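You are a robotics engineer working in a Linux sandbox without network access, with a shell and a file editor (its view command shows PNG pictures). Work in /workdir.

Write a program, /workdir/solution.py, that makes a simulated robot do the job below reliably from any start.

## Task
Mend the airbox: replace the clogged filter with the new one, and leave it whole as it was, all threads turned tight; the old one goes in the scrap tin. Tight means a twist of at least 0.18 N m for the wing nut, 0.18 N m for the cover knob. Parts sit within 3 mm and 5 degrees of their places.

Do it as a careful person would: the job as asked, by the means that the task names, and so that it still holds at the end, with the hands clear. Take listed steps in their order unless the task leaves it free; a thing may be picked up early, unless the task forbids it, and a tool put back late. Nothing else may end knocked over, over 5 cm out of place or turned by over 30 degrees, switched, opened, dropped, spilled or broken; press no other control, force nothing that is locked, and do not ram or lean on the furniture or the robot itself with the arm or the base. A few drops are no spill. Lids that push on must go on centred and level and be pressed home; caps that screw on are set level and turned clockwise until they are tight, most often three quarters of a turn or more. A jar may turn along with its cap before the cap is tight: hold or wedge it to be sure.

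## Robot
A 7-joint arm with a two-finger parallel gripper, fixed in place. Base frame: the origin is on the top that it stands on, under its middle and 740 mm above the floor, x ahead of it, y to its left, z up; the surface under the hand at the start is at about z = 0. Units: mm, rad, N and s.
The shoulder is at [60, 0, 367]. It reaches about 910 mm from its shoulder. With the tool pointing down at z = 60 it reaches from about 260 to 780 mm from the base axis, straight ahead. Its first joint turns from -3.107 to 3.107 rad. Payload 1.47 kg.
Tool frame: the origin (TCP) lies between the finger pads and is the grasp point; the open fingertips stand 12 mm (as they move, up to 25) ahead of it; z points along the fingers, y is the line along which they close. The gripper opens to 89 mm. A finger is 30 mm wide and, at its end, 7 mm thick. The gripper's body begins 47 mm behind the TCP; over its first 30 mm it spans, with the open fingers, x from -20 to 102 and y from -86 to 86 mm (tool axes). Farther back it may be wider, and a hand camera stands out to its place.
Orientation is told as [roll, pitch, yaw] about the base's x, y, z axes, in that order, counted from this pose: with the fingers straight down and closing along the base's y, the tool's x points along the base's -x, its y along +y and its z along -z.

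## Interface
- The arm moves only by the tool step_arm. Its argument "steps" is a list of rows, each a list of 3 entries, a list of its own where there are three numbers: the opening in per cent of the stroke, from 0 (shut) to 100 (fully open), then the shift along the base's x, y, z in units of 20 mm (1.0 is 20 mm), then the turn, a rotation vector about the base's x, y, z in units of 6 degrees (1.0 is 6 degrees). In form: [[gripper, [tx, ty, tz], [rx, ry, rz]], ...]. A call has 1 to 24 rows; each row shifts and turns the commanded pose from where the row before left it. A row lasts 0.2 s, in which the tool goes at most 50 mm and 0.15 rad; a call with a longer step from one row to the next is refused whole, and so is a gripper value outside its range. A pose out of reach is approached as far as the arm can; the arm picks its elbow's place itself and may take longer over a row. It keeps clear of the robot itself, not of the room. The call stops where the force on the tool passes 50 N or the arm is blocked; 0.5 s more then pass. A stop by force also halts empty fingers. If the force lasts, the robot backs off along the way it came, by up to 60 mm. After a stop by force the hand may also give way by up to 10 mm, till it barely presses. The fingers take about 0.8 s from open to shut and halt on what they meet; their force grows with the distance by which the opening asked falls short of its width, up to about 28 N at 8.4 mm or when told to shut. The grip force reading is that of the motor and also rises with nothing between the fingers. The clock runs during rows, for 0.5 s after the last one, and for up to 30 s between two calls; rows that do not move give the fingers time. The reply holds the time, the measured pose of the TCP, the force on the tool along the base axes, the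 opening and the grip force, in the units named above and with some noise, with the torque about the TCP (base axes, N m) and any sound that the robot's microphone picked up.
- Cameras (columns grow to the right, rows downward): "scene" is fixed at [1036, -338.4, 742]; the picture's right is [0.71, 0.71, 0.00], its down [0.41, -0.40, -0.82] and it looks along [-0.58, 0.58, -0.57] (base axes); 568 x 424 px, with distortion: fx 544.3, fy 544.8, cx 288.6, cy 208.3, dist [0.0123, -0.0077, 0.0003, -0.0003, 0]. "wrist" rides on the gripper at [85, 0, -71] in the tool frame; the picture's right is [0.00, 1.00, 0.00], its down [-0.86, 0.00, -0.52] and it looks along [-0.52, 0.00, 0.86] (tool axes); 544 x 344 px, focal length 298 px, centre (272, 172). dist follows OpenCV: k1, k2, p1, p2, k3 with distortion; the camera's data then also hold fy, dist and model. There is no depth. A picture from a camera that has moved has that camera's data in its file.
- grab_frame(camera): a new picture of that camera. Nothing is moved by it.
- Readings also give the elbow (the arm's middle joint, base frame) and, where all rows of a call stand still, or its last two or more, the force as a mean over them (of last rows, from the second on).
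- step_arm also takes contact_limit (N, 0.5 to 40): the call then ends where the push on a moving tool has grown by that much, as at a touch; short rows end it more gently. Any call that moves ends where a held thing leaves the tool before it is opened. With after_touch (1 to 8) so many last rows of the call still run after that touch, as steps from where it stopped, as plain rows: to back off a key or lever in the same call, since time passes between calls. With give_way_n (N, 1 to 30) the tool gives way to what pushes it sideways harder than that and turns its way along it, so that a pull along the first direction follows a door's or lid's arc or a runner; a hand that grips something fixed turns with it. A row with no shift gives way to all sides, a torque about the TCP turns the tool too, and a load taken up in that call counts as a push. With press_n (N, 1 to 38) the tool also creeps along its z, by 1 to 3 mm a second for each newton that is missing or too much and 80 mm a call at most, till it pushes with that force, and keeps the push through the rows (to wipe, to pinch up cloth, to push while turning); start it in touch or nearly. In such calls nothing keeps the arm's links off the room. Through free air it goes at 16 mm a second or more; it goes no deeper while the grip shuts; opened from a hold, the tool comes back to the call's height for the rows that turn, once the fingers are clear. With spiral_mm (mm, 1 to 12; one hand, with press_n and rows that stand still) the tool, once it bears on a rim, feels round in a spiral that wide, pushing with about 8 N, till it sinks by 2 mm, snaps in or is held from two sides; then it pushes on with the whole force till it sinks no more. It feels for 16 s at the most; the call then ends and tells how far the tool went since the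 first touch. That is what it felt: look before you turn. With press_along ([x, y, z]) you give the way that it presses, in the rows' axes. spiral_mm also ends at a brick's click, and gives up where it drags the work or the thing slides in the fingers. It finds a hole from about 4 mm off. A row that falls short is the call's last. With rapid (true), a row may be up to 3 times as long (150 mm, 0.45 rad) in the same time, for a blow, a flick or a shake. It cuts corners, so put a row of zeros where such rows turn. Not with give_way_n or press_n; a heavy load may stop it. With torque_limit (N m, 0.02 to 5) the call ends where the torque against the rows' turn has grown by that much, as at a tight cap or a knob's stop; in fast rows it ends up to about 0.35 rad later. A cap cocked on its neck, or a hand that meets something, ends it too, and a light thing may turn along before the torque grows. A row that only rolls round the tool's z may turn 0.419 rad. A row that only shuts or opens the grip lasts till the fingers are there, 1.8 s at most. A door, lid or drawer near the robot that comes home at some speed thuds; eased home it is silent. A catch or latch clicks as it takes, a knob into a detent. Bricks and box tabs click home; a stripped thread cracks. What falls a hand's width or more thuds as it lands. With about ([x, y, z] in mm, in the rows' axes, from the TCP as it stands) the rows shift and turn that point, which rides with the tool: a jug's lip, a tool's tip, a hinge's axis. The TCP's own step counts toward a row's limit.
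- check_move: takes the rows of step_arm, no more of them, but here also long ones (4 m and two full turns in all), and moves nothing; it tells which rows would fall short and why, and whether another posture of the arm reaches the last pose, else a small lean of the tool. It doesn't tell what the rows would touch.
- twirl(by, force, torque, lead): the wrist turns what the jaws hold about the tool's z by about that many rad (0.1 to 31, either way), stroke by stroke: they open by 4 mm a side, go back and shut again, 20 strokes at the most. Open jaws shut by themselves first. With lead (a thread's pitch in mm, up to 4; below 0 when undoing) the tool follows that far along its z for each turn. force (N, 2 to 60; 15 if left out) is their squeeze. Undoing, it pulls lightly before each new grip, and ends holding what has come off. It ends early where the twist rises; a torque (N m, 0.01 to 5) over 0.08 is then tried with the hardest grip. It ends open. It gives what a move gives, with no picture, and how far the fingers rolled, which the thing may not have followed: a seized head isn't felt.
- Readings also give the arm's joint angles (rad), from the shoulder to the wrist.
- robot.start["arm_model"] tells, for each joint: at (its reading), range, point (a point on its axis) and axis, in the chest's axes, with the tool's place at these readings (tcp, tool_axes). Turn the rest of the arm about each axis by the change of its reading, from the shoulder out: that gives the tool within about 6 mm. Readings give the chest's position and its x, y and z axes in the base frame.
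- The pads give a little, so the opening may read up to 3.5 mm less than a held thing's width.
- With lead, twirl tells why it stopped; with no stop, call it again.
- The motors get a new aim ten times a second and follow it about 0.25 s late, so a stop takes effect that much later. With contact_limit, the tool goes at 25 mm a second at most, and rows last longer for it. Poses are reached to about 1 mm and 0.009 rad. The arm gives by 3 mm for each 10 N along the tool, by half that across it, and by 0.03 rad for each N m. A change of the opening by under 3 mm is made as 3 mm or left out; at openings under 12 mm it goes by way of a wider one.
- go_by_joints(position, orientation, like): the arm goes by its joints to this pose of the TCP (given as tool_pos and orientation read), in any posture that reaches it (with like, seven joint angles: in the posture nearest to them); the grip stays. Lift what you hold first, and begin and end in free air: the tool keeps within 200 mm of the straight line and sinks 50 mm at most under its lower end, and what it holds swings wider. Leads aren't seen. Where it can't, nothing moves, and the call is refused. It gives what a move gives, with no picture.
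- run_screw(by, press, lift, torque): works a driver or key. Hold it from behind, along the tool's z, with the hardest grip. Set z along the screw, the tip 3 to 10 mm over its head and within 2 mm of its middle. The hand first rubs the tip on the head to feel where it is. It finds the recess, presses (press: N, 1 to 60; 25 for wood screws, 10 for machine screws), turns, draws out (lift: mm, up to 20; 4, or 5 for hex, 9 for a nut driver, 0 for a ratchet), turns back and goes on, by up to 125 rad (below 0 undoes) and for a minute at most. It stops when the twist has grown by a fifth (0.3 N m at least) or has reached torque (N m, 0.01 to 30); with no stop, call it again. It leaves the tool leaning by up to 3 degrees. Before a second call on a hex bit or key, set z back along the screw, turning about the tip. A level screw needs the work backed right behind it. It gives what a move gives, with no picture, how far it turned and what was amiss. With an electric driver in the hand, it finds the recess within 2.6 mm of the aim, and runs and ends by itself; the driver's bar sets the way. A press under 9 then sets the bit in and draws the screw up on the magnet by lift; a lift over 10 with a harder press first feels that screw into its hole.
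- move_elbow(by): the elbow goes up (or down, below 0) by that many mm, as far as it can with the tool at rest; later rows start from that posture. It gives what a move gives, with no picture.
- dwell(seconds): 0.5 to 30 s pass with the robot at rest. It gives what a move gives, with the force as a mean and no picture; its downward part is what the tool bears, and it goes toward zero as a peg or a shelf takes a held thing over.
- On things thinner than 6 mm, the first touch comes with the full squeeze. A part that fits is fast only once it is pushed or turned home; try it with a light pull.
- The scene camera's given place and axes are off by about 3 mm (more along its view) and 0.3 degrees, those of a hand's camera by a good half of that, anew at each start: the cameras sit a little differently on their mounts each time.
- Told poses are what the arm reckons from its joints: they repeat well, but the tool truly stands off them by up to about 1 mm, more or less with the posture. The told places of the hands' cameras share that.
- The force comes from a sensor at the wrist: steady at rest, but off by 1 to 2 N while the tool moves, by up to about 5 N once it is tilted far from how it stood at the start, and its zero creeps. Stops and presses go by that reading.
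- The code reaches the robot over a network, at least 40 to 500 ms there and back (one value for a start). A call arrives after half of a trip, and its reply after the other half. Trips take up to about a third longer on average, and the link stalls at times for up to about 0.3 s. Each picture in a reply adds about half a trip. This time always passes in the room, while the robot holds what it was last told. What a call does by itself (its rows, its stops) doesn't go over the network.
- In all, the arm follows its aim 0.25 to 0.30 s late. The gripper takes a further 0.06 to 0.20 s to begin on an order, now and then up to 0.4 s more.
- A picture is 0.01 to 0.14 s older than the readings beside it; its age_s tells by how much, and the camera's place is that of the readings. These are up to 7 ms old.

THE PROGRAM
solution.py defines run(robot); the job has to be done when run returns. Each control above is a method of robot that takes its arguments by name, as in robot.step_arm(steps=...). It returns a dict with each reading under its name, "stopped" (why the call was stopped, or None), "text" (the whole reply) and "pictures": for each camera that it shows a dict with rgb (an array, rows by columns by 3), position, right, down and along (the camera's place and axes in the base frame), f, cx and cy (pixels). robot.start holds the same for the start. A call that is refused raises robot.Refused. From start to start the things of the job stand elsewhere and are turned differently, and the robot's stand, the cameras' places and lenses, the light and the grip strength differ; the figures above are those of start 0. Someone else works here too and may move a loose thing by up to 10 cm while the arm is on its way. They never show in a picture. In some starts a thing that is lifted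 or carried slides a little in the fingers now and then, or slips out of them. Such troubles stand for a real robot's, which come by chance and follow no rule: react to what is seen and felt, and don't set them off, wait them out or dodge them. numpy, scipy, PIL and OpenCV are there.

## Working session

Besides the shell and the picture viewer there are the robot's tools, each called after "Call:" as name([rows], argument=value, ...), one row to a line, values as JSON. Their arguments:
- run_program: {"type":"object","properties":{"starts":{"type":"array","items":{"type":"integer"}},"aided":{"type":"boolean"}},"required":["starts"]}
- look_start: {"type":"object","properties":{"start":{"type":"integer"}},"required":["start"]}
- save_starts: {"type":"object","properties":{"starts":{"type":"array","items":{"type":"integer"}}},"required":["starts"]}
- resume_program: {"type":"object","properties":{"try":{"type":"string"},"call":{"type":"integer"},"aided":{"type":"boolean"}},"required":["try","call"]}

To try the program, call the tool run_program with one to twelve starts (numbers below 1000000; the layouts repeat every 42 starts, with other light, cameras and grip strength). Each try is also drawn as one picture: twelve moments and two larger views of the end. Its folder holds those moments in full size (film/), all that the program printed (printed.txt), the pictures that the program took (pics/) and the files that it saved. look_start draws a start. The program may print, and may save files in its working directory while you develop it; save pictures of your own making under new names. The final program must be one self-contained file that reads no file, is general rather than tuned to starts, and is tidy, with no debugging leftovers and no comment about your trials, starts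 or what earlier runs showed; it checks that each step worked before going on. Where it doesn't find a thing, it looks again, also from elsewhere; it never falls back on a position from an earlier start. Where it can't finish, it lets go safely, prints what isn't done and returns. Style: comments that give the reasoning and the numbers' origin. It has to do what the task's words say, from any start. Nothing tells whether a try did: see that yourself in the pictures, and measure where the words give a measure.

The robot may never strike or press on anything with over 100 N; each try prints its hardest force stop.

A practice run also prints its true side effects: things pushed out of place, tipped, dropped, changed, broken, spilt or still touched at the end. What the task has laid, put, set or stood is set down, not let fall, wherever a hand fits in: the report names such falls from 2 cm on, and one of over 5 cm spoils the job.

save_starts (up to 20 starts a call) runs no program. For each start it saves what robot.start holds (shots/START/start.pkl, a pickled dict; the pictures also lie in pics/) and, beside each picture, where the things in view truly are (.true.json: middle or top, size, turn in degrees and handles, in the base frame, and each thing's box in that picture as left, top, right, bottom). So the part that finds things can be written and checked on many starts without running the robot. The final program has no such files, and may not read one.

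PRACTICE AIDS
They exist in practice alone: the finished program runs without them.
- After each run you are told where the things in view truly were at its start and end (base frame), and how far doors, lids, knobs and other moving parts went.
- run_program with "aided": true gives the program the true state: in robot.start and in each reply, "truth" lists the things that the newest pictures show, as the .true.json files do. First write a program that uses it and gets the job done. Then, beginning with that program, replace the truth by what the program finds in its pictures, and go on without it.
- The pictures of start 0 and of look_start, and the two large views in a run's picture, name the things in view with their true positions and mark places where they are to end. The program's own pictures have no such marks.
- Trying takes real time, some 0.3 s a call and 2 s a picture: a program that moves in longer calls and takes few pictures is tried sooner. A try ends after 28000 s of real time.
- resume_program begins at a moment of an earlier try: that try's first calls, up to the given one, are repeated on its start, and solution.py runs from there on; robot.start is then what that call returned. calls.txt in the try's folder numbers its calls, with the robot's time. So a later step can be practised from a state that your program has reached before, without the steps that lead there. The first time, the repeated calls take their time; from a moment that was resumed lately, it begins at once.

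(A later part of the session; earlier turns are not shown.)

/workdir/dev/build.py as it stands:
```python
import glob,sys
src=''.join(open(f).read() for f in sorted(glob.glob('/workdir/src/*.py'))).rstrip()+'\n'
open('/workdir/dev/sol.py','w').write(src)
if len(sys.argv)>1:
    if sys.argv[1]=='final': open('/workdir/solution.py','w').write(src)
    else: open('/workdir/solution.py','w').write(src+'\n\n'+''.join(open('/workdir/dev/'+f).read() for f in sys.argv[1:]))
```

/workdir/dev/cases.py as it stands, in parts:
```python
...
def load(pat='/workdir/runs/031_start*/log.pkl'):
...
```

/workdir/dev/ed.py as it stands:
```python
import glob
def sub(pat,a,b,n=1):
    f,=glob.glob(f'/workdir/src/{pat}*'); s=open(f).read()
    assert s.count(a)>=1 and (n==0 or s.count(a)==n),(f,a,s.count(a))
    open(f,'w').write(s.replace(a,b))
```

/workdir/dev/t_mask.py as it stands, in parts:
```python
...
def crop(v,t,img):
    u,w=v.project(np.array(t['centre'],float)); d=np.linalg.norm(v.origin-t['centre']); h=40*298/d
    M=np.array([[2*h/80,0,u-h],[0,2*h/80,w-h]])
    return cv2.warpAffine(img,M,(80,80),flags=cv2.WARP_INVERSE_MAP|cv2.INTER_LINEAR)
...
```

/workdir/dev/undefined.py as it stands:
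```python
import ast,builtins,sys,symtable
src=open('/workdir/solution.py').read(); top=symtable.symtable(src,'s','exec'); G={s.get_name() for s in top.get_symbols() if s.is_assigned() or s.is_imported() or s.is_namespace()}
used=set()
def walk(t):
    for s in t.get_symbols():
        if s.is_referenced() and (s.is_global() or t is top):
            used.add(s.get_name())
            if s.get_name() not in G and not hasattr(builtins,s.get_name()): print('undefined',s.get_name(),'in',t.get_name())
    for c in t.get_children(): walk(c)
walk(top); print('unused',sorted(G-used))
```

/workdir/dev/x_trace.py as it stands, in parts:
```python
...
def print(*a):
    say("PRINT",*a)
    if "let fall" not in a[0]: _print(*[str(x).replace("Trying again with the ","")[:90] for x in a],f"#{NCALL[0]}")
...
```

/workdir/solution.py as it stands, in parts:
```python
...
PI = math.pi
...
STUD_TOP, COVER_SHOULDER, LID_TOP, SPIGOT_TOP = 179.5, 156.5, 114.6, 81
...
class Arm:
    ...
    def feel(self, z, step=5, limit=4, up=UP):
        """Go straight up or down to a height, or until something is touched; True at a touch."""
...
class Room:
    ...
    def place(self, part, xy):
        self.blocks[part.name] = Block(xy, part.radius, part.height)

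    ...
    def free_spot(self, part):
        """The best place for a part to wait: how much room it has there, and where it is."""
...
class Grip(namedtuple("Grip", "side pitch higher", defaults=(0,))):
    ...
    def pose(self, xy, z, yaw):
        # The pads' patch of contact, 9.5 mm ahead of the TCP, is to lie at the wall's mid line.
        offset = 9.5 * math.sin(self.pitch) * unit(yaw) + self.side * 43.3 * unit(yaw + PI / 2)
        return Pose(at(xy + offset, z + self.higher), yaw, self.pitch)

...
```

```bash
cd /workdir && python3 - <<'EOF'
import sys; sys.path.insert(0,'dev')
from ed import sub
sub('40','''            trial, spots, least = copy(self), {}, 22
            trial.blocks = dict(self.blocks)
            for part in order:
                room, spots[part] = trial.free_spot(part)
                trial.place(part, spots[part])
''','''            draft, spots, least = copy(self), {}, 22
            draft.blocks = dict(self.blocks)
            for part in order:
                room, spots[part] = draft.free_spot(part)
                draft.place(part, spots[part])
''')
sub('12','''STUD_TOP, COVER_SHOULDER''','''# Heights on the airbox, and the sizes of the square tin.
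STUD_TOP, COVER_SHOULDER''')
sub('15','''    bend = math.sin(joints[5]) * math.cos(joints[4])
    return min(''','''    bend = math.sin(joints[5]) * math.cos(joints[4])
    # Stretched out, the arm spans 649 mm; the last joint's range ends at about 3.1 rad.
    return min(''')
sub('60','''TRIES = 10  # for each step
''','''TRIES = 10  # for each step
MOST_TURNS = 12  # either thread is about 7 turns long
''')
sub('60','range(round(12 * 2 * PI / stroke))','range(round(MOST_TURNS * 2 * PI / stroke))',2)
sub('60','''        """Bring the open hand to 32 mm from a pose; by feel, as things may have been moved or have toppled."""
        arm, near''','''        """Bring the open hand near a pose; by feel, as things may have been moved or have toppled."""
        # From 32 mm off, the fingertips are still clear of any part.
        arm, near''')
sub('60','''            touched = arm.feel(rest + 8) or''','''            # The last 8 mm go at 7.5 mm/s, since a stop takes effect 0.25 s late.
            touched = arm.feel(rest + 8) or''')
sub('60','''            while arm.pose.yaw > end + 0.02:
''','''            # The limit lies well over the torque's scatter, so that a free thread does not trip it.
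            while arm.pose.yaw > end + 0.02:
''')
sub('60','''            if len(readings) > 5 and max(readings[-3:]) < 0.1:
''','''            # A seat would have answered by now, so the stop was a false one.
            if len(readings) > 5 and max(readings[-3:]) < 0.1:
''')
sub('60','''        """A part that slips out with its hole over the stud falls onto it; all else has to be looked for."""''','''        """A part that slips out over the stud is first sought on it; all else has to be looked for."""''')
EOF
python3 - <<'EOF'
import pickle
d=pickle.load(open('/workdir/shots/0/start.pkl','rb'))
print([j['range'] for j in d['arm_model']['joints']] if 'joints' in d['arm_model'] else d['arm_model'])
EOF
python3 dev/build.py final && python3 dev/undefined.py; awk 'length>120 {print FILENAME": "FNR": "length}' solution.py; python3 -c "import solution"; cp solution.py dev/final_048.py
```

```text
{'at': [1.15436, -0.60057, -0.57247, 2.31675, -0.31922, 1.35839, -2.40663], 'range': [[-3.05433, 3.05433], [-2.02458, 2.05949], [-3.05433, 3.05433], [-0.05236, 3.15905], [-3.05433, 3.05433], [-1.65806, 3.10669], [-3.05433, 3.05433]], 'point': [[60.0, 0.0, 0.0], [60.0, 0.0, 0.0], [-7.0, -151.4, 241.8], [33.7, -129.6, 266.7], [309.9, 87.3, 266.4], [309.9, 87.3, 266.4], [366.3, 138.2, 169.4]], 'axis': [[0.0, 0.0, 1.0], [-0.9145, 0.4046, 0.0], [-0.2286, -0.5168, 0.825], [-0.5878, 0.7488, 0.3062], [0.7251, 0.6555, -0.211], [-0.6707, 0.7417, -0.0006], [0.0003, -0.0005, -1.0]], 'slides': [False, False, False, False, False, False, False], 'tcp': [366.3, 138.1, 19.6], 'tool_axes': [[-1.0, -0.0003, -0.0003], [-0.0003, 1.0, -0.0005], [0.0003, -0.0005, -1.0]]}
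unused ['run']
```

```bash
cd /workdir && python3 - <<'EOF'
import sys; sys.path.insert(0,'dev')
from ed import sub
sub('15',"range ends at about 3.1 rad","range ends at 3.05 rad")
EOF
python3 dev/build.py final && python3 -c "import solution" && cp solution.py dev/final_048.py && md5sum solution.py
```

```text
77e33f4eb2e3739882c4031a9ef1647b  solution.py
```

Call:
run_program(starts=[30,31,32,33,34,35,36,37,38,39,40,41])

```text
start 30: the program ran to its end; ended at 1061 s after 565 calls; force stops 0; side effects: none; picture: runs/048_start30/film.png
truly, at the start (base frame, mm): new filter middle [345.0, 59.0, 23.0], turned 152.0 degrees; airbox cover middle [380.0, 240.0, 117.0], turned 0.0 degrees; cover knob middle [380.0, 240.0, 178.0], turned 0.0 degrees; air scrap top [586.0, 231.0, 4.0], turned -10.0 degrees; scrap tin middle [586.0, 231.0, 14.0], turned -10.0 degrees; leaflet middle [506.0, 491.0, 133.0], turned 4.0 degrees
truly, at the end (base frame, mm): airbox cover middle [381.0, 240.0, 117.0], turned 0.0 degrees; cover knob middle [380.0, 240.0, 178.0], turned 71.0 degrees; clogged filter middle [582.0, 230.0, 27.0], turned 0.0 degrees; air scrap top [586.0, 231.0, 4.0], turned -10.0 degrees; leaflet middle [506.0, 491.0, 133.0], turned 4.0 degrees; scrap tin middle [586.0, 231.0, 14.0], turned -10.0 degrees
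The airbox is mended, and the clogged filter is in the tin.

start 31: the program ran to its end; ended at 1145 s after 570 calls; force stops 0; side effects: none; picture: runs/048_start31/film.png
truly, at the start (base frame, mm): new filter middle [196.0, 279.0, 23.0], turned 136.0 degrees; airbox cover middle [380.0, 240.0, 117.0], turned 0.0 degrees; cover knob middle [380.0, 240.0, 178.0], turned 0.0 degrees; air scrap top [600.0, 216.0, 4.0], turned -21.0 degrees; leaflet middle [515.0, 441.0, 133.0], turned -4.0 degrees
truly, at the end (base frame, mm): airbox cover middle [380.0, 241.0, 117.0], turned 0.0 degrees; cover knob middle [380.0, 240.0, 178.0], turned 52.0 degrees; clogged filter middle [612.0, 217.0, 27.0], turned -1.0 degrees; air scrap top [600.0, 216.0, 4.0], turned -21.0 degrees; leaflet middle [515.0, 441.0, 133.0], turned -4.0 degrees; scrap tin middle [600.0, 216.0, 14.0], turned -21.0 degrees
The airbox is mended, and the clogged filter is in the tin.

start 32: the program ran to its end; ended at 967 s after 575 calls; force stops 0; side effects: none; picture: runs/048_start32/film.png
truly, at the start (base frame, mm): new filter middle [290.0, 42.0, 23.0], turned -37.0 degrees; airbox cover middle [438.0, -99.0, 117.0], turned -45.0 degrees; cover knob middle [438.0, -99.0, 178.0], turned -45.0 degrees; air scrap top [475.0, -282.0, 4.0], turned -9.0 degrees; scrap tin middle [475.0, -282.0, 14.0], turned -9.0 degrees; rocker arm middle [515.0, -447.0, 7.0], turned -57.0 degrees
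truly, at the end (base frame, mm): airbox cover middle [439.0, -100.0, 117.0], turned -60.0 degrees; cover knob middle [438.0, -99.0, 178.0], turned -13.0 degrees; clogged filter middle [472.0, -286.0, 27.0], turned -28.0 degrees; air scrap top [475.0, -282.0, 4.0], turned -9.0 degrees; leaflet middle [622.0, 58.0, 133.0], turned -30.0 degrees; scrap tin middle [475.0, -282.0, 14.0], turned -9.0 degrees
The airbox is mended, and the clogged filter is in the tin.

start 33: the program ran to its end; ended at 1116 s after 618 calls; force stops 0; side effects: none; picture: runs/048_start33/film.png
truly, at the start (base frame, mm): new filter middle [276.0, 270.0, 23.0], turned -145.0 degrees; airbox cover middle [430.0, 290.0, 117.0], turned 0.0 degrees; cover knob middle [430.0, 290.0, 178.0], turned 0.0 degrees; air scrap top [614.0, 286.0, 4.0], turned -19.0 degrees
truly, at the end (base frame, mm): airbox cover middle [429.0, 290.0, 117.0], turned -1.0 degrees; cover knob middle [430.0, 290.0, 178.0], turned 116.0 degrees; clogged filter middle [613.0, 286.0, 27.0], turned 1.0 degrees; air scrap top [614.0, 286.0, 4.0], turned -19.0 degrees; scrap tin middle [614.0, 286.0, 14.0], turned -19.0 degrees; leaflet middle [604.0, 554.0, 133.0], turned -2.0 degrees
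Trying again with the wing nut: it slipped out of the fingers.
The airbox is mended, and the clogged filter is in the tin.

start 34: the program ran to its end; ended at 1057 s after 593 calls; force stops 0; side effects: none; picture: runs/048_start34/film.png
truly, at the start (base frame, mm): new filter middle [344.0, 89.0, 23.0], turned 66.0 degrees; airbox cover middle [430.0, 240.0, 117.0], turned 0.0 degrees; cover knob middle [430.0, 240.0, 178.0], turned 0.0 degrees; air scrap top [655.0, 251.0, 4.0], turned -6.0 degrees
truly, at the end (base frame, mm): airbox cover middle [430.0, 240.0, 117.0], turned 135.0 degrees; cover knob middle [430.0, 240.0, 178.0], turned -82.0 degrees; clogged filter middle [661.0, 254.0, 27.0], turned -1.0 degrees; air scrap top [655.0, 251.0, 4.0], turned -6.0 degrees; leaflet middle [516.0, 478.0, 133.0], turned 7.0 degrees; scrap tin middle [655.0, 251.0, 14.0], turned -6.0 degrees
Trying again with the new filter: the new filter has been moved.
The airbox is mended, and the clogged filter is in the tin.

start 35: the program ran to its end; ended at 1149 s after 699 calls; force stops 0; side effects: none; picture: runs/048_start35/film.png
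truly, at the start (base frame, mm): new filter middle [328.0, 81.0, 23.0], turned 166.0 degrees; airbox cover middle [380.0, 290.0, 117.0], turned 0.0 degrees; cover knob middle [380.0, 290.0, 178.0], turned 0.0 degrees; air scrap top [638.0, 283.0, 4.0], turned -6.0 degrees
truly, at the end (base frame, mm): airbox cover middle [380.0, 291.0, 117.0], turned -15.0 degrees; cover knob middle [380.0, 290.0, 178.0], turned 17.0 degrees; clogged filter middle [643.0, 289.0, 27.0], turned 0.0 degrees; air scrap top [638.0, 283.0, 4.0], turned -6.0 degrees; leaflet middle [536.0, 529.0, 133.0], turned -2.0 degrees; scrap tin middle [638.0, 283.0, 14.0], turned -6.0 degrees
Trying again with the wing nut: it slipped out of the fingers.
Trying again with the cover: it slipped out of the fingers.
The airbox is mended, and the clogged filter is in the tin.

start 36: the program ran to its end; ended at 1004 s after 587 calls; force stops 0; side effects: none; picture: runs/048_start36/film.png
truly, at the start (base frame, mm): new filter middle [272.0, 52.0, 23.0], turned 145.0 degrees; airbox cover middle [438.0, -28.0, 117.0], turned -45.0 degrees; cover knob middle [438.0, -28.0, 178.0], turned -45.0 degrees; air scrap top [473.0, -221.0, 4.0], turned -11.0 degrees; scrap tin middle [473.0, -221.0, 14.0], turned -11.0 degrees; rocker arm middle [515.0, -376.0, 7.0], turned -57.0 degrees
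truly, at the end (base frame, mm): airbox cover middle [438.0, -29.0, 117.0], turned -46.0 degrees; cover knob middle [438.0, -28.0, 178.0], turned -73.0 degrees; clogged filter middle [473.0, -226.0, 27.0], turned -10.0 degrees; air scrap top [473.0, -221.0, 4.0], turned -11.0 degrees; leaflet middle [650.0, 95.0, 133.0], turned -38.0 degrees; scrap tin middle [473.0, -221.0, 14.0], turned -11.0 degrees
Trying again with the filter lid: the filter lid has been moved.
The airbox is mended, and the clogged filter is in the tin.

start 37: the program ran to its end; ended at 969 s after 549 calls; force stops 0; side effects: none; picture: runs/048_start37/film.png
truly, at the start (base frame, mm): new filter middle [325.0, 249.0, 23.0], turned 152.0 degrees; airbox cover middle [480.0, 240.0, 117.0], turned 0.0 degrees; cover knob middle [480.0, 240.0, 178.0], turned 0.0 degrees; air scrap top [634.0, 129.0, 4.0], turned -9.0 degrees; leaflet middle [472.0, 490.0, 133.0], turned 9.0 degrees; gear cover middle [-50.0, 295.0, 23.0], turned 0.0 degrees
truly, at the end (base frame, mm): airbox cover middle [479.0, 240.0, 117.0], turned 0.0 degrees; cover knob middle [480.0, 240.0, 178.0], turned -39.0 degrees; clogged filter middle [629.0, 131.0, 27.0], turned 1.0 degrees; air scrap top [634.0, 129.0, 4.0], turned -9.0 degrees; leaflet middle [472.0, 490.0, 133.0], turned 9.0 degrees; scrap tin middle [634.0, 129.0, 14.0], turned -9.0 degrees
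The airbox is mended, and the clogged filter is in the tin.

start 38: the program ran to its end; ended at 1021 s after 635 calls; force stops 0; side effects: none; picture: runs/048_start38/film.png
truly, at the start (base frame, mm): new filter middle [175.0, 326.0, 23.0], turned -53.0 degrees; airbox cover middle [380.0, 290.0, 117.0], turned 0.0 degrees; cover knob middle [380.0, 290.0, 178.0], turned 0.0 degrees; air scrap top [596.0, 292.0, 4.0], turned -2.0 degrees; vent plug middle [-55.0, 258.0, 9.0], turned 0.0 degrees; gear cover middle [-150.0, 345.0, 23.0], turned 0.0 degrees
truly, at the end (base frame, mm): airbox cover middle [381.0, 290.0, 117.0], turned 0.0 degrees; cover knob middle [380.0, 290.0, 178.0], turned -44.0 degrees; clogged filter middle [604.0, 293.0, 27.0], turned 0.0 degrees; air scrap top [596.0, 292.0, 4.0], turned -2.0 degrees; leaflet middle [500.0, 531.0, 133.0], turned -6.0 degrees; scrap tin middle [596.0, 292.0, 14.0], turned -2.0 degrees
The airbox is mended, and the clogged filter is in the tin.

start 39: the program ran to its end; ended at 980 s after 607 calls; force stops 0; side effects: none; picture: runs/048_start39/film.png
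truly, at the start (base frame, mm): new filter middle [302.0, -240.0, 23.0], turned 124.0 degrees; airbox cover middle [580.0, -169.0, 117.0], turned -45.0 degrees; cover knob middle [580.0, -169.0, 178.0], turned -45.0 degrees; air scrap top [718.0, -354.0, 4.0], turned -47.0 degrees; vent plug middle [250.0, 115.0, 9.0], turned -45.0 degrees; gear cover middle [244.0, 244.0, 23.0], turned -45.0 degrees; oil seal middle [211.0, 154.0, 4.0], turned -45.0 degrees; flange nut middle [205.0, 78.0, 6.0], turned -45.0 degrees
truly, at the end (base frame, mm): airbox cover middle [580.0, -169.0, 117.0], turned -45.0 degrees; cover knob middle [580.0, -169.0, 178.0], turned -14.0 degrees; clogged filter middle [721.0, -358.0, 27.0], turned -45.0 degrees; air scrap top [718.0, -354.0, 4.0], turned -47.0 degrees; leaflet middle [786.0, -89.0, 133.0], turned -39.0 degrees; scrap tin middle [718.0, -354.0, 14.0], turned -47.0 degrees
Trying again with the cover knob: it slipped out of the fingers.
The airbox is mended, and the clogged filter is in the tin.

start 40: the program ran to its end; ended at 1021 s after 573 calls; force stops 0; side effects: none; picture: runs/048_start40/film.png
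truly, at the start (base frame, mm): new filter middle [247.0, 193.0, 23.0], turned -76.0 degrees; airbox cover middle [430.0, 240.0, 117.0], turned 0.0 degrees; cover knob middle [430.0, 240.0, 178.0], turned 0.0 degrees; air scrap top [620.0, 202.0, 4.0], turned -7.0 degrees
truly, at the end (base frame, mm): airbox cover middle [431.0, 241.0, 117.0], turned -15.0 degrees; cover knob middle [430.0, 240.0, 178.0], turned -14.0 degrees; clogged filter middle [616.0, 200.0, 27.0], turned 1.0 degrees; air scrap top [620.0, 202.0, 4.0], turned -7.0 degrees; leaflet middle [519.0, 473.0, 133.0], turned 3.0 degrees; scrap tin middle [620.0, 202.0, 14.0], turned -7.0 degrees
The airbox is mended, and the clogged filter is in the tin.

start 41: the program ran to its end; ended at 1031 s after 589 calls; force stops 0; side effects: none; picture: runs/048_start41/film.png
truly, at the start (base frame, mm): new filter middle [254.0, 270.0, 23.0], turned 27.0 degrees; airbox cover middle [430.0, 290.0, 117.0], turned 0.0 degrees; cover knob middle [430.0, 290.0, 178.0], turned 0.0 degrees; air scrap top [629.0, 281.0, 4.0], turned 38.0 degrees
truly, at the end (base frame, mm): airbox cover middle [430.0, 289.0, 117.0], turned -15.0 degrees; cover knob middle [430.0, 290.0, 178.0], turned 85.0 degrees; clogged filter middle [622.0, 280.0, 27.0], turned 2.0 degrees; air scrap top [629.0, 281.0, 4.0], turned 38.0 degrees; leaflet middle [580.0, 511.0, 133.0], turned -1.0 degrees; scrap tin middle [629.0, 281.0, 14.0], turned 38.0 degrees
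Trying again with the wing nut: the wing nut has been moved.
The airbox is mended, and the clogged filter is in the tin.
```

View /workdir/runs/048_start35/film.png

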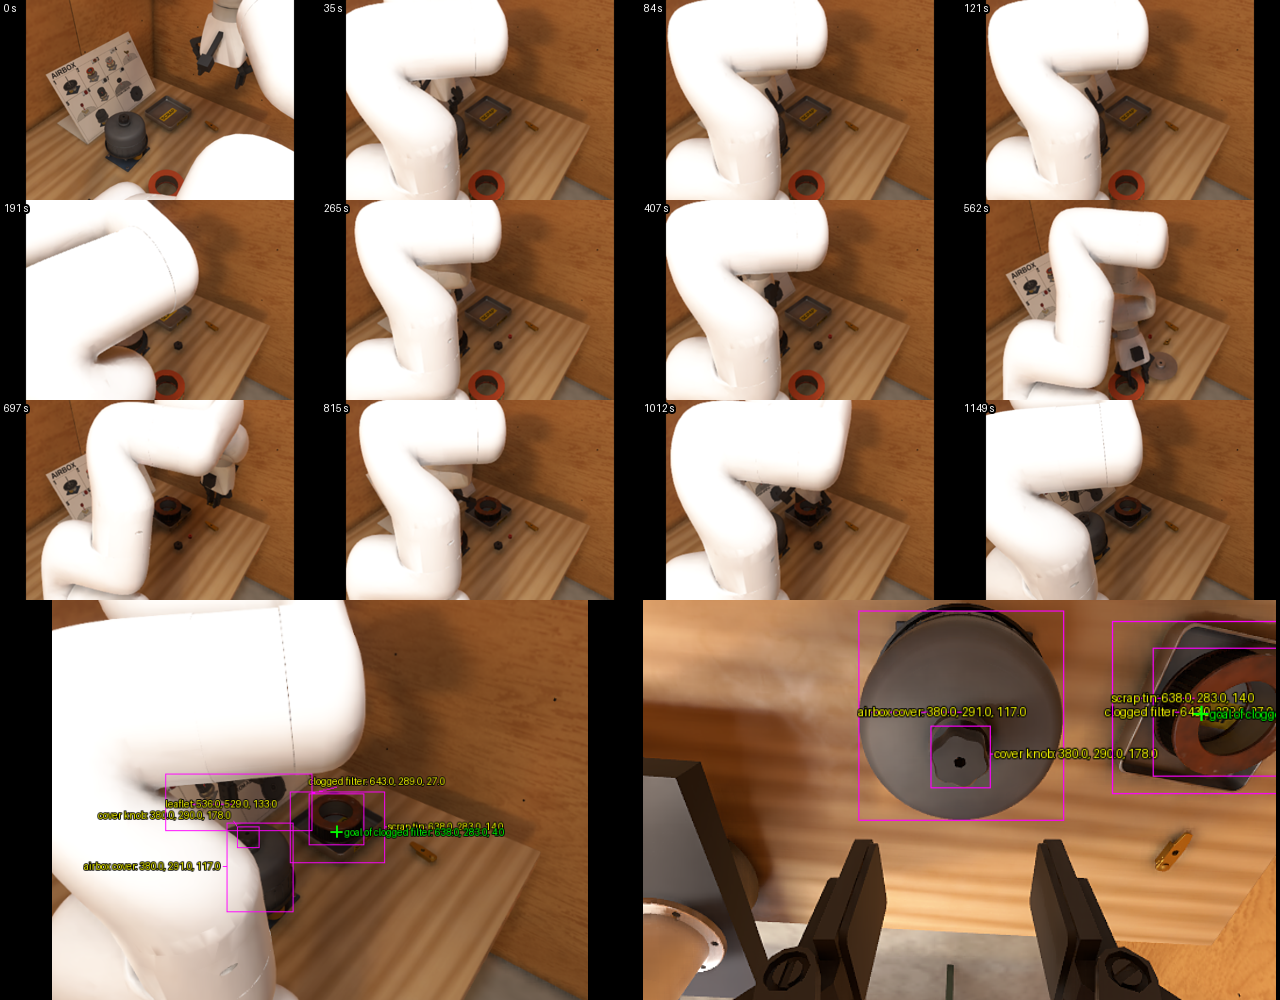

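```bash
cd /workdir; ls runs/048_start35 runs/048_start35/film; ls runs/048_start35/pics | wc -l; head -c 1500 runs/048_start35/calls.txt; cat runs/048_start35/printed.txt
```

```text
runs/048_start35:
calls.txt
film
film.png
pics
printed.txt
solution.py

runs/048_start35/film:
00_0s.png
01_35s.png
02_84s.png
03_121s.png
04_191s.png
05_265s.png
06_407s.png
07_562s.png
08_697s.png
09_815s.png
10_1012s.png
11_1149s.png
86
1 1.6 s move_elbow
2 2.5 s step_arm
3 4.2 s step_arm
4 5.6 s step_arm
5 6.5 s step_arm
6 6.6 s grab_frame
7 7.9 s step_arm
8 8.8 s step_arm
9 9.6 s step_arm
10 9.8 s grab_frame
11 11.5 s step_arm
12 12.4 s step_arm
13 12.5 s grab_frame
14 14.3 s step_arm
15 15.1 s step_arm
16 15.3 s grab_frame
17 17.1 s step_arm
18 18.0 s step_arm
19 18.2 s grab_frame
20 19.6 s step_arm
21 20.8 s go_by_joints
22 21.9 s step_arm
23 22.7 s step_arm
24 22.9 s grab_frame
25 24.6 s step_arm
26 25.7 s step_arm
27 25.8 s grab_frame
28 27.6 s step_arm
29 28.5 s step_arm
30 28.6 s grab_frame
31 30.3 s step_arm
32 31.2 s step_arm
33 31.4 s grab_frame
34 35.4 s step_arm
35 36.7 s step_arm
36 37.9 s step_arm
37 38.8 s step_arm
38 40.9 s step_arm
39 42.3 s step_arm
40 43.8 s step_arm
41 44.9 s step_arm
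42 48.1 s step_arm
43 49.0 s step_arm
44 50.3 s step_arm
45 53.7 s step_arm
46 55.2 s step_arm
47 56.4 s step_arm
48 59.9 s step_arm
49 60.8 s step_arm
50 62.6 s step_arm
51 66.0 s step_arm
52 67.5 s step_arm
53 68.7 s step_arm
54 72.2 s step_arm
55 73.1 s step_arm
56 74.3 s step_arm
57 77.8 s step_arm
58 79.3 s step_arm
59 80.5 s step_arm
60 84.0 s step_arm
61 84.9 s step_arm
62 86.7 s step_arm
63 90.2 s step_arm
64 91.7 s step_arm
65 92.9 s step_arm
66 96.4 s step_arm
67 97.2 s step_arm
68 99.0 s step_arm
69 102.5 s step_arm
70 103.9 s step_arm
71 105.5 s step_arm
72 109.0 s step_arm
73 109.9 s step_arm
74 111.7 s step_arm
75 115.2 s step_arm
76 116.7 s step_arm
77 117.9 s step_arm
78 121.4 s step_arm
79 Trying again with the wing nut: it slipped out of the fingers.
Trying again with the cover: it slipped out of the fingers.
The airbox is mended, and the clogged filter is in the tin.
```

```bash
cd /workdir && ls runs/048_start30/pics | tail -22; cat runs/048_start30/pics/$(ls runs/048_start30/pics | grep json | tail -1)
```

```text
389_wrist.json
389_wrist.png
393_wrist.json
393_wrist.png
401_wrist.json
401_wrist.png
494_wrist.json
494_wrist.png
498_wrist.json
498_wrist.png
503_wrist.json
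503_wrist.png
510_wrist.json
510_wrist.png
529_wrist.json
529_wrist.png
535_wrist.json
535_wrist.png
553_wrist.json
553_wrist.png
560_wrist.json
560_wrist.png
{"position": [543.7, 4.4, 130.8], "right": [-0.8657, -0.5006, -0.0022], "down": [-0.4299, 0.7411, 0.5157], "along": [-0.2565, 0.4474, -0.8568], "f": 298.0, "cx": 272.0, "cy": 172.0, "age_s": 0.076}
```

```bash
cd /workdir && cat > /tmp/chk.py <<'EOF'
import glob,json,sys,numpy as np
from PIL import Image,ImageDraw
AX={30:(380,240),31:(380,240),32:(438,-99),33:(430,290),34:(430,240),35:(380,290),36:(438,-28),37:(480,240),38:(380,290),39:(580,-169),40:(430,240),41:(430,290)}
tiles=[]
for s,a in AX.items():
    fs=sorted(glob.glob(f'runs/048_start{s}/pics/*_wrist.png'),key=lambda f:int(f.split('/')[-1].split('_')[0]))
    row=[]
    for f in fs[::-1]:
        c=json.load(open(f[:-3]+'json')); p=np.array([*a,140])-c['position']; d=p@c['along']
        if d<50: continue
        u,v=c['cx']+c['f']*(p@c['right'])/d,c['cy']+c['f']*(p@c['down'])/d
        if 10<u<534 and 10<v<334:
            h=75*c['f']/d
            im=Image.open(f).crop((int(u-h),int(v-h),int(u+h),int(v+h))).resize((160,160),Image.LANCZOS)
            ImageDraw.Draw(im).text((2,2),f"{s} #{f.split('/')[-1][:3]}",fill='yellow'); row.append(im)
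        if len(row)==4: break
    tiles+=row[::-1]
M=Image.new('RGB',(160*8,160*6))
for i,t in enumerate(tiles): M.paste(t,(160*(i%8),160*(i//8)))
M.save('/tmp/a.png')
EOF
python3 /tmp/chk.py
```

```text
(no output)
```

View /tmp/a.png

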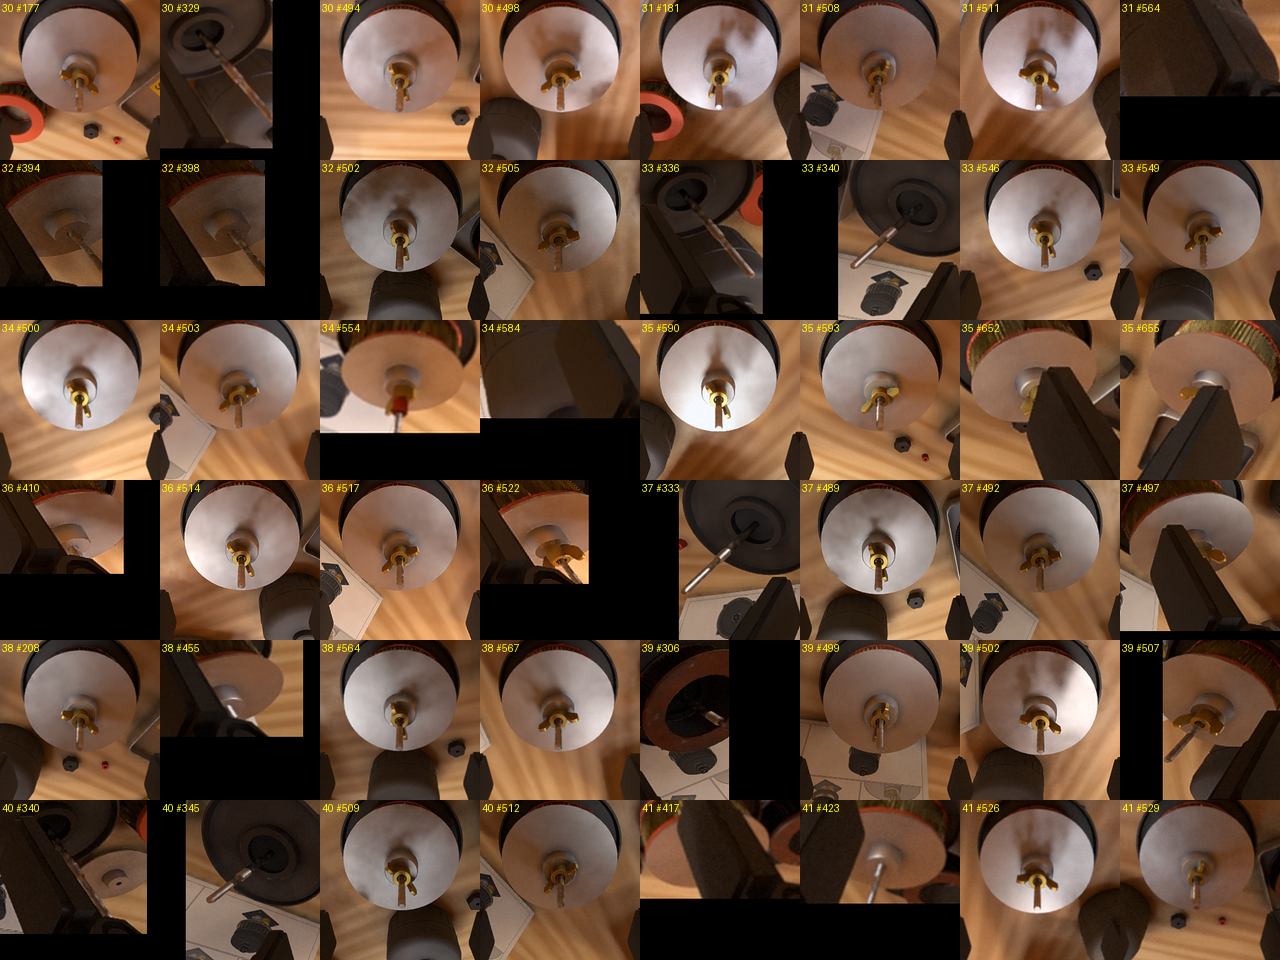

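```bash
cd /workdir && python3 - <<'EOF'
from PIL import Image,ImageDraw
import glob
M=Image.new('RGB',(426*4,318*3))
for i,s in enumerate(range(30,42)):
    f=sorted(glob.glob(f'runs/048_start{s}/film/11_*.png'))[0]
    im=Image.open(f).convert('RGB').resize((426,318),Image.LANCZOS); ImageDraw.Draw(im).text((3,3),str(s),fill='yellow')
    M.paste(im,(426*(i%4),318*(i//4)))
M.save('/tmp/a.png')
EOF
```

```text
(no output)
```

View /tmp/a.png

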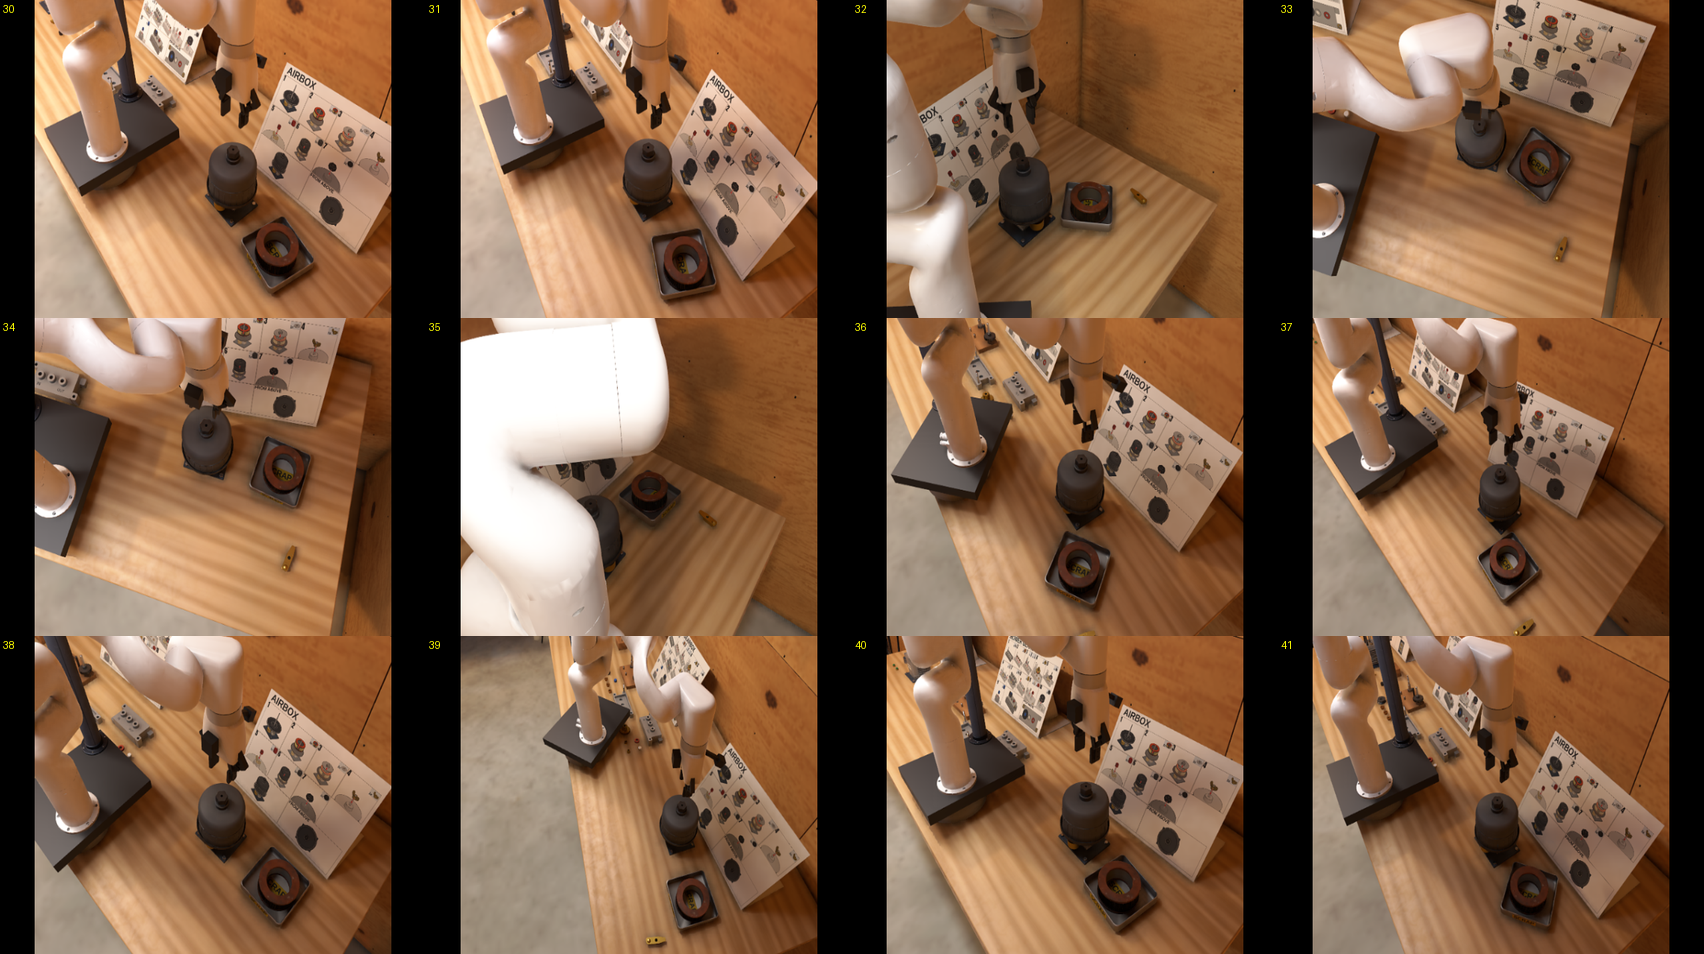

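```bash
cd /workdir && python3 - <<'EOF'
from PIL import Image,ImageDraw
import glob,json,pickle,numpy as np
M=Image.new('RGB',(210*6,260*3)); n=0
for s in range(30):
    t=glob.glob(f'shots/{s}/pics/*scene.true.json')
    if not t: continue
    d=json.load(open(t[0])); items=d if isinstance(d,list) else d.get('things',d)
    c=[x for x in items if x['name']=='airbox cover']
    if not c: continue
    l,tp,r,b=c[0]['box']
    if r-l<55: continue
    im=Image.open(t[0].replace('.true.json','.png')).convert('RGB').crop((l-8,tp-14,r+8,b+18)).resize((210,260),Image.LANCZOS)
    im=Image.fromarray((255*(np.asarray(im)/255)**0.6).astype('uint8')); ImageDraw.Draw(im).text((3,3),str(s),fill='yellow')
    M.paste(im,(210*(n%6),260*(n//6))); n+=1
    if n==18: break
M.save('/tmp/a.png'); print(n)
EOF
```

```text
18
```

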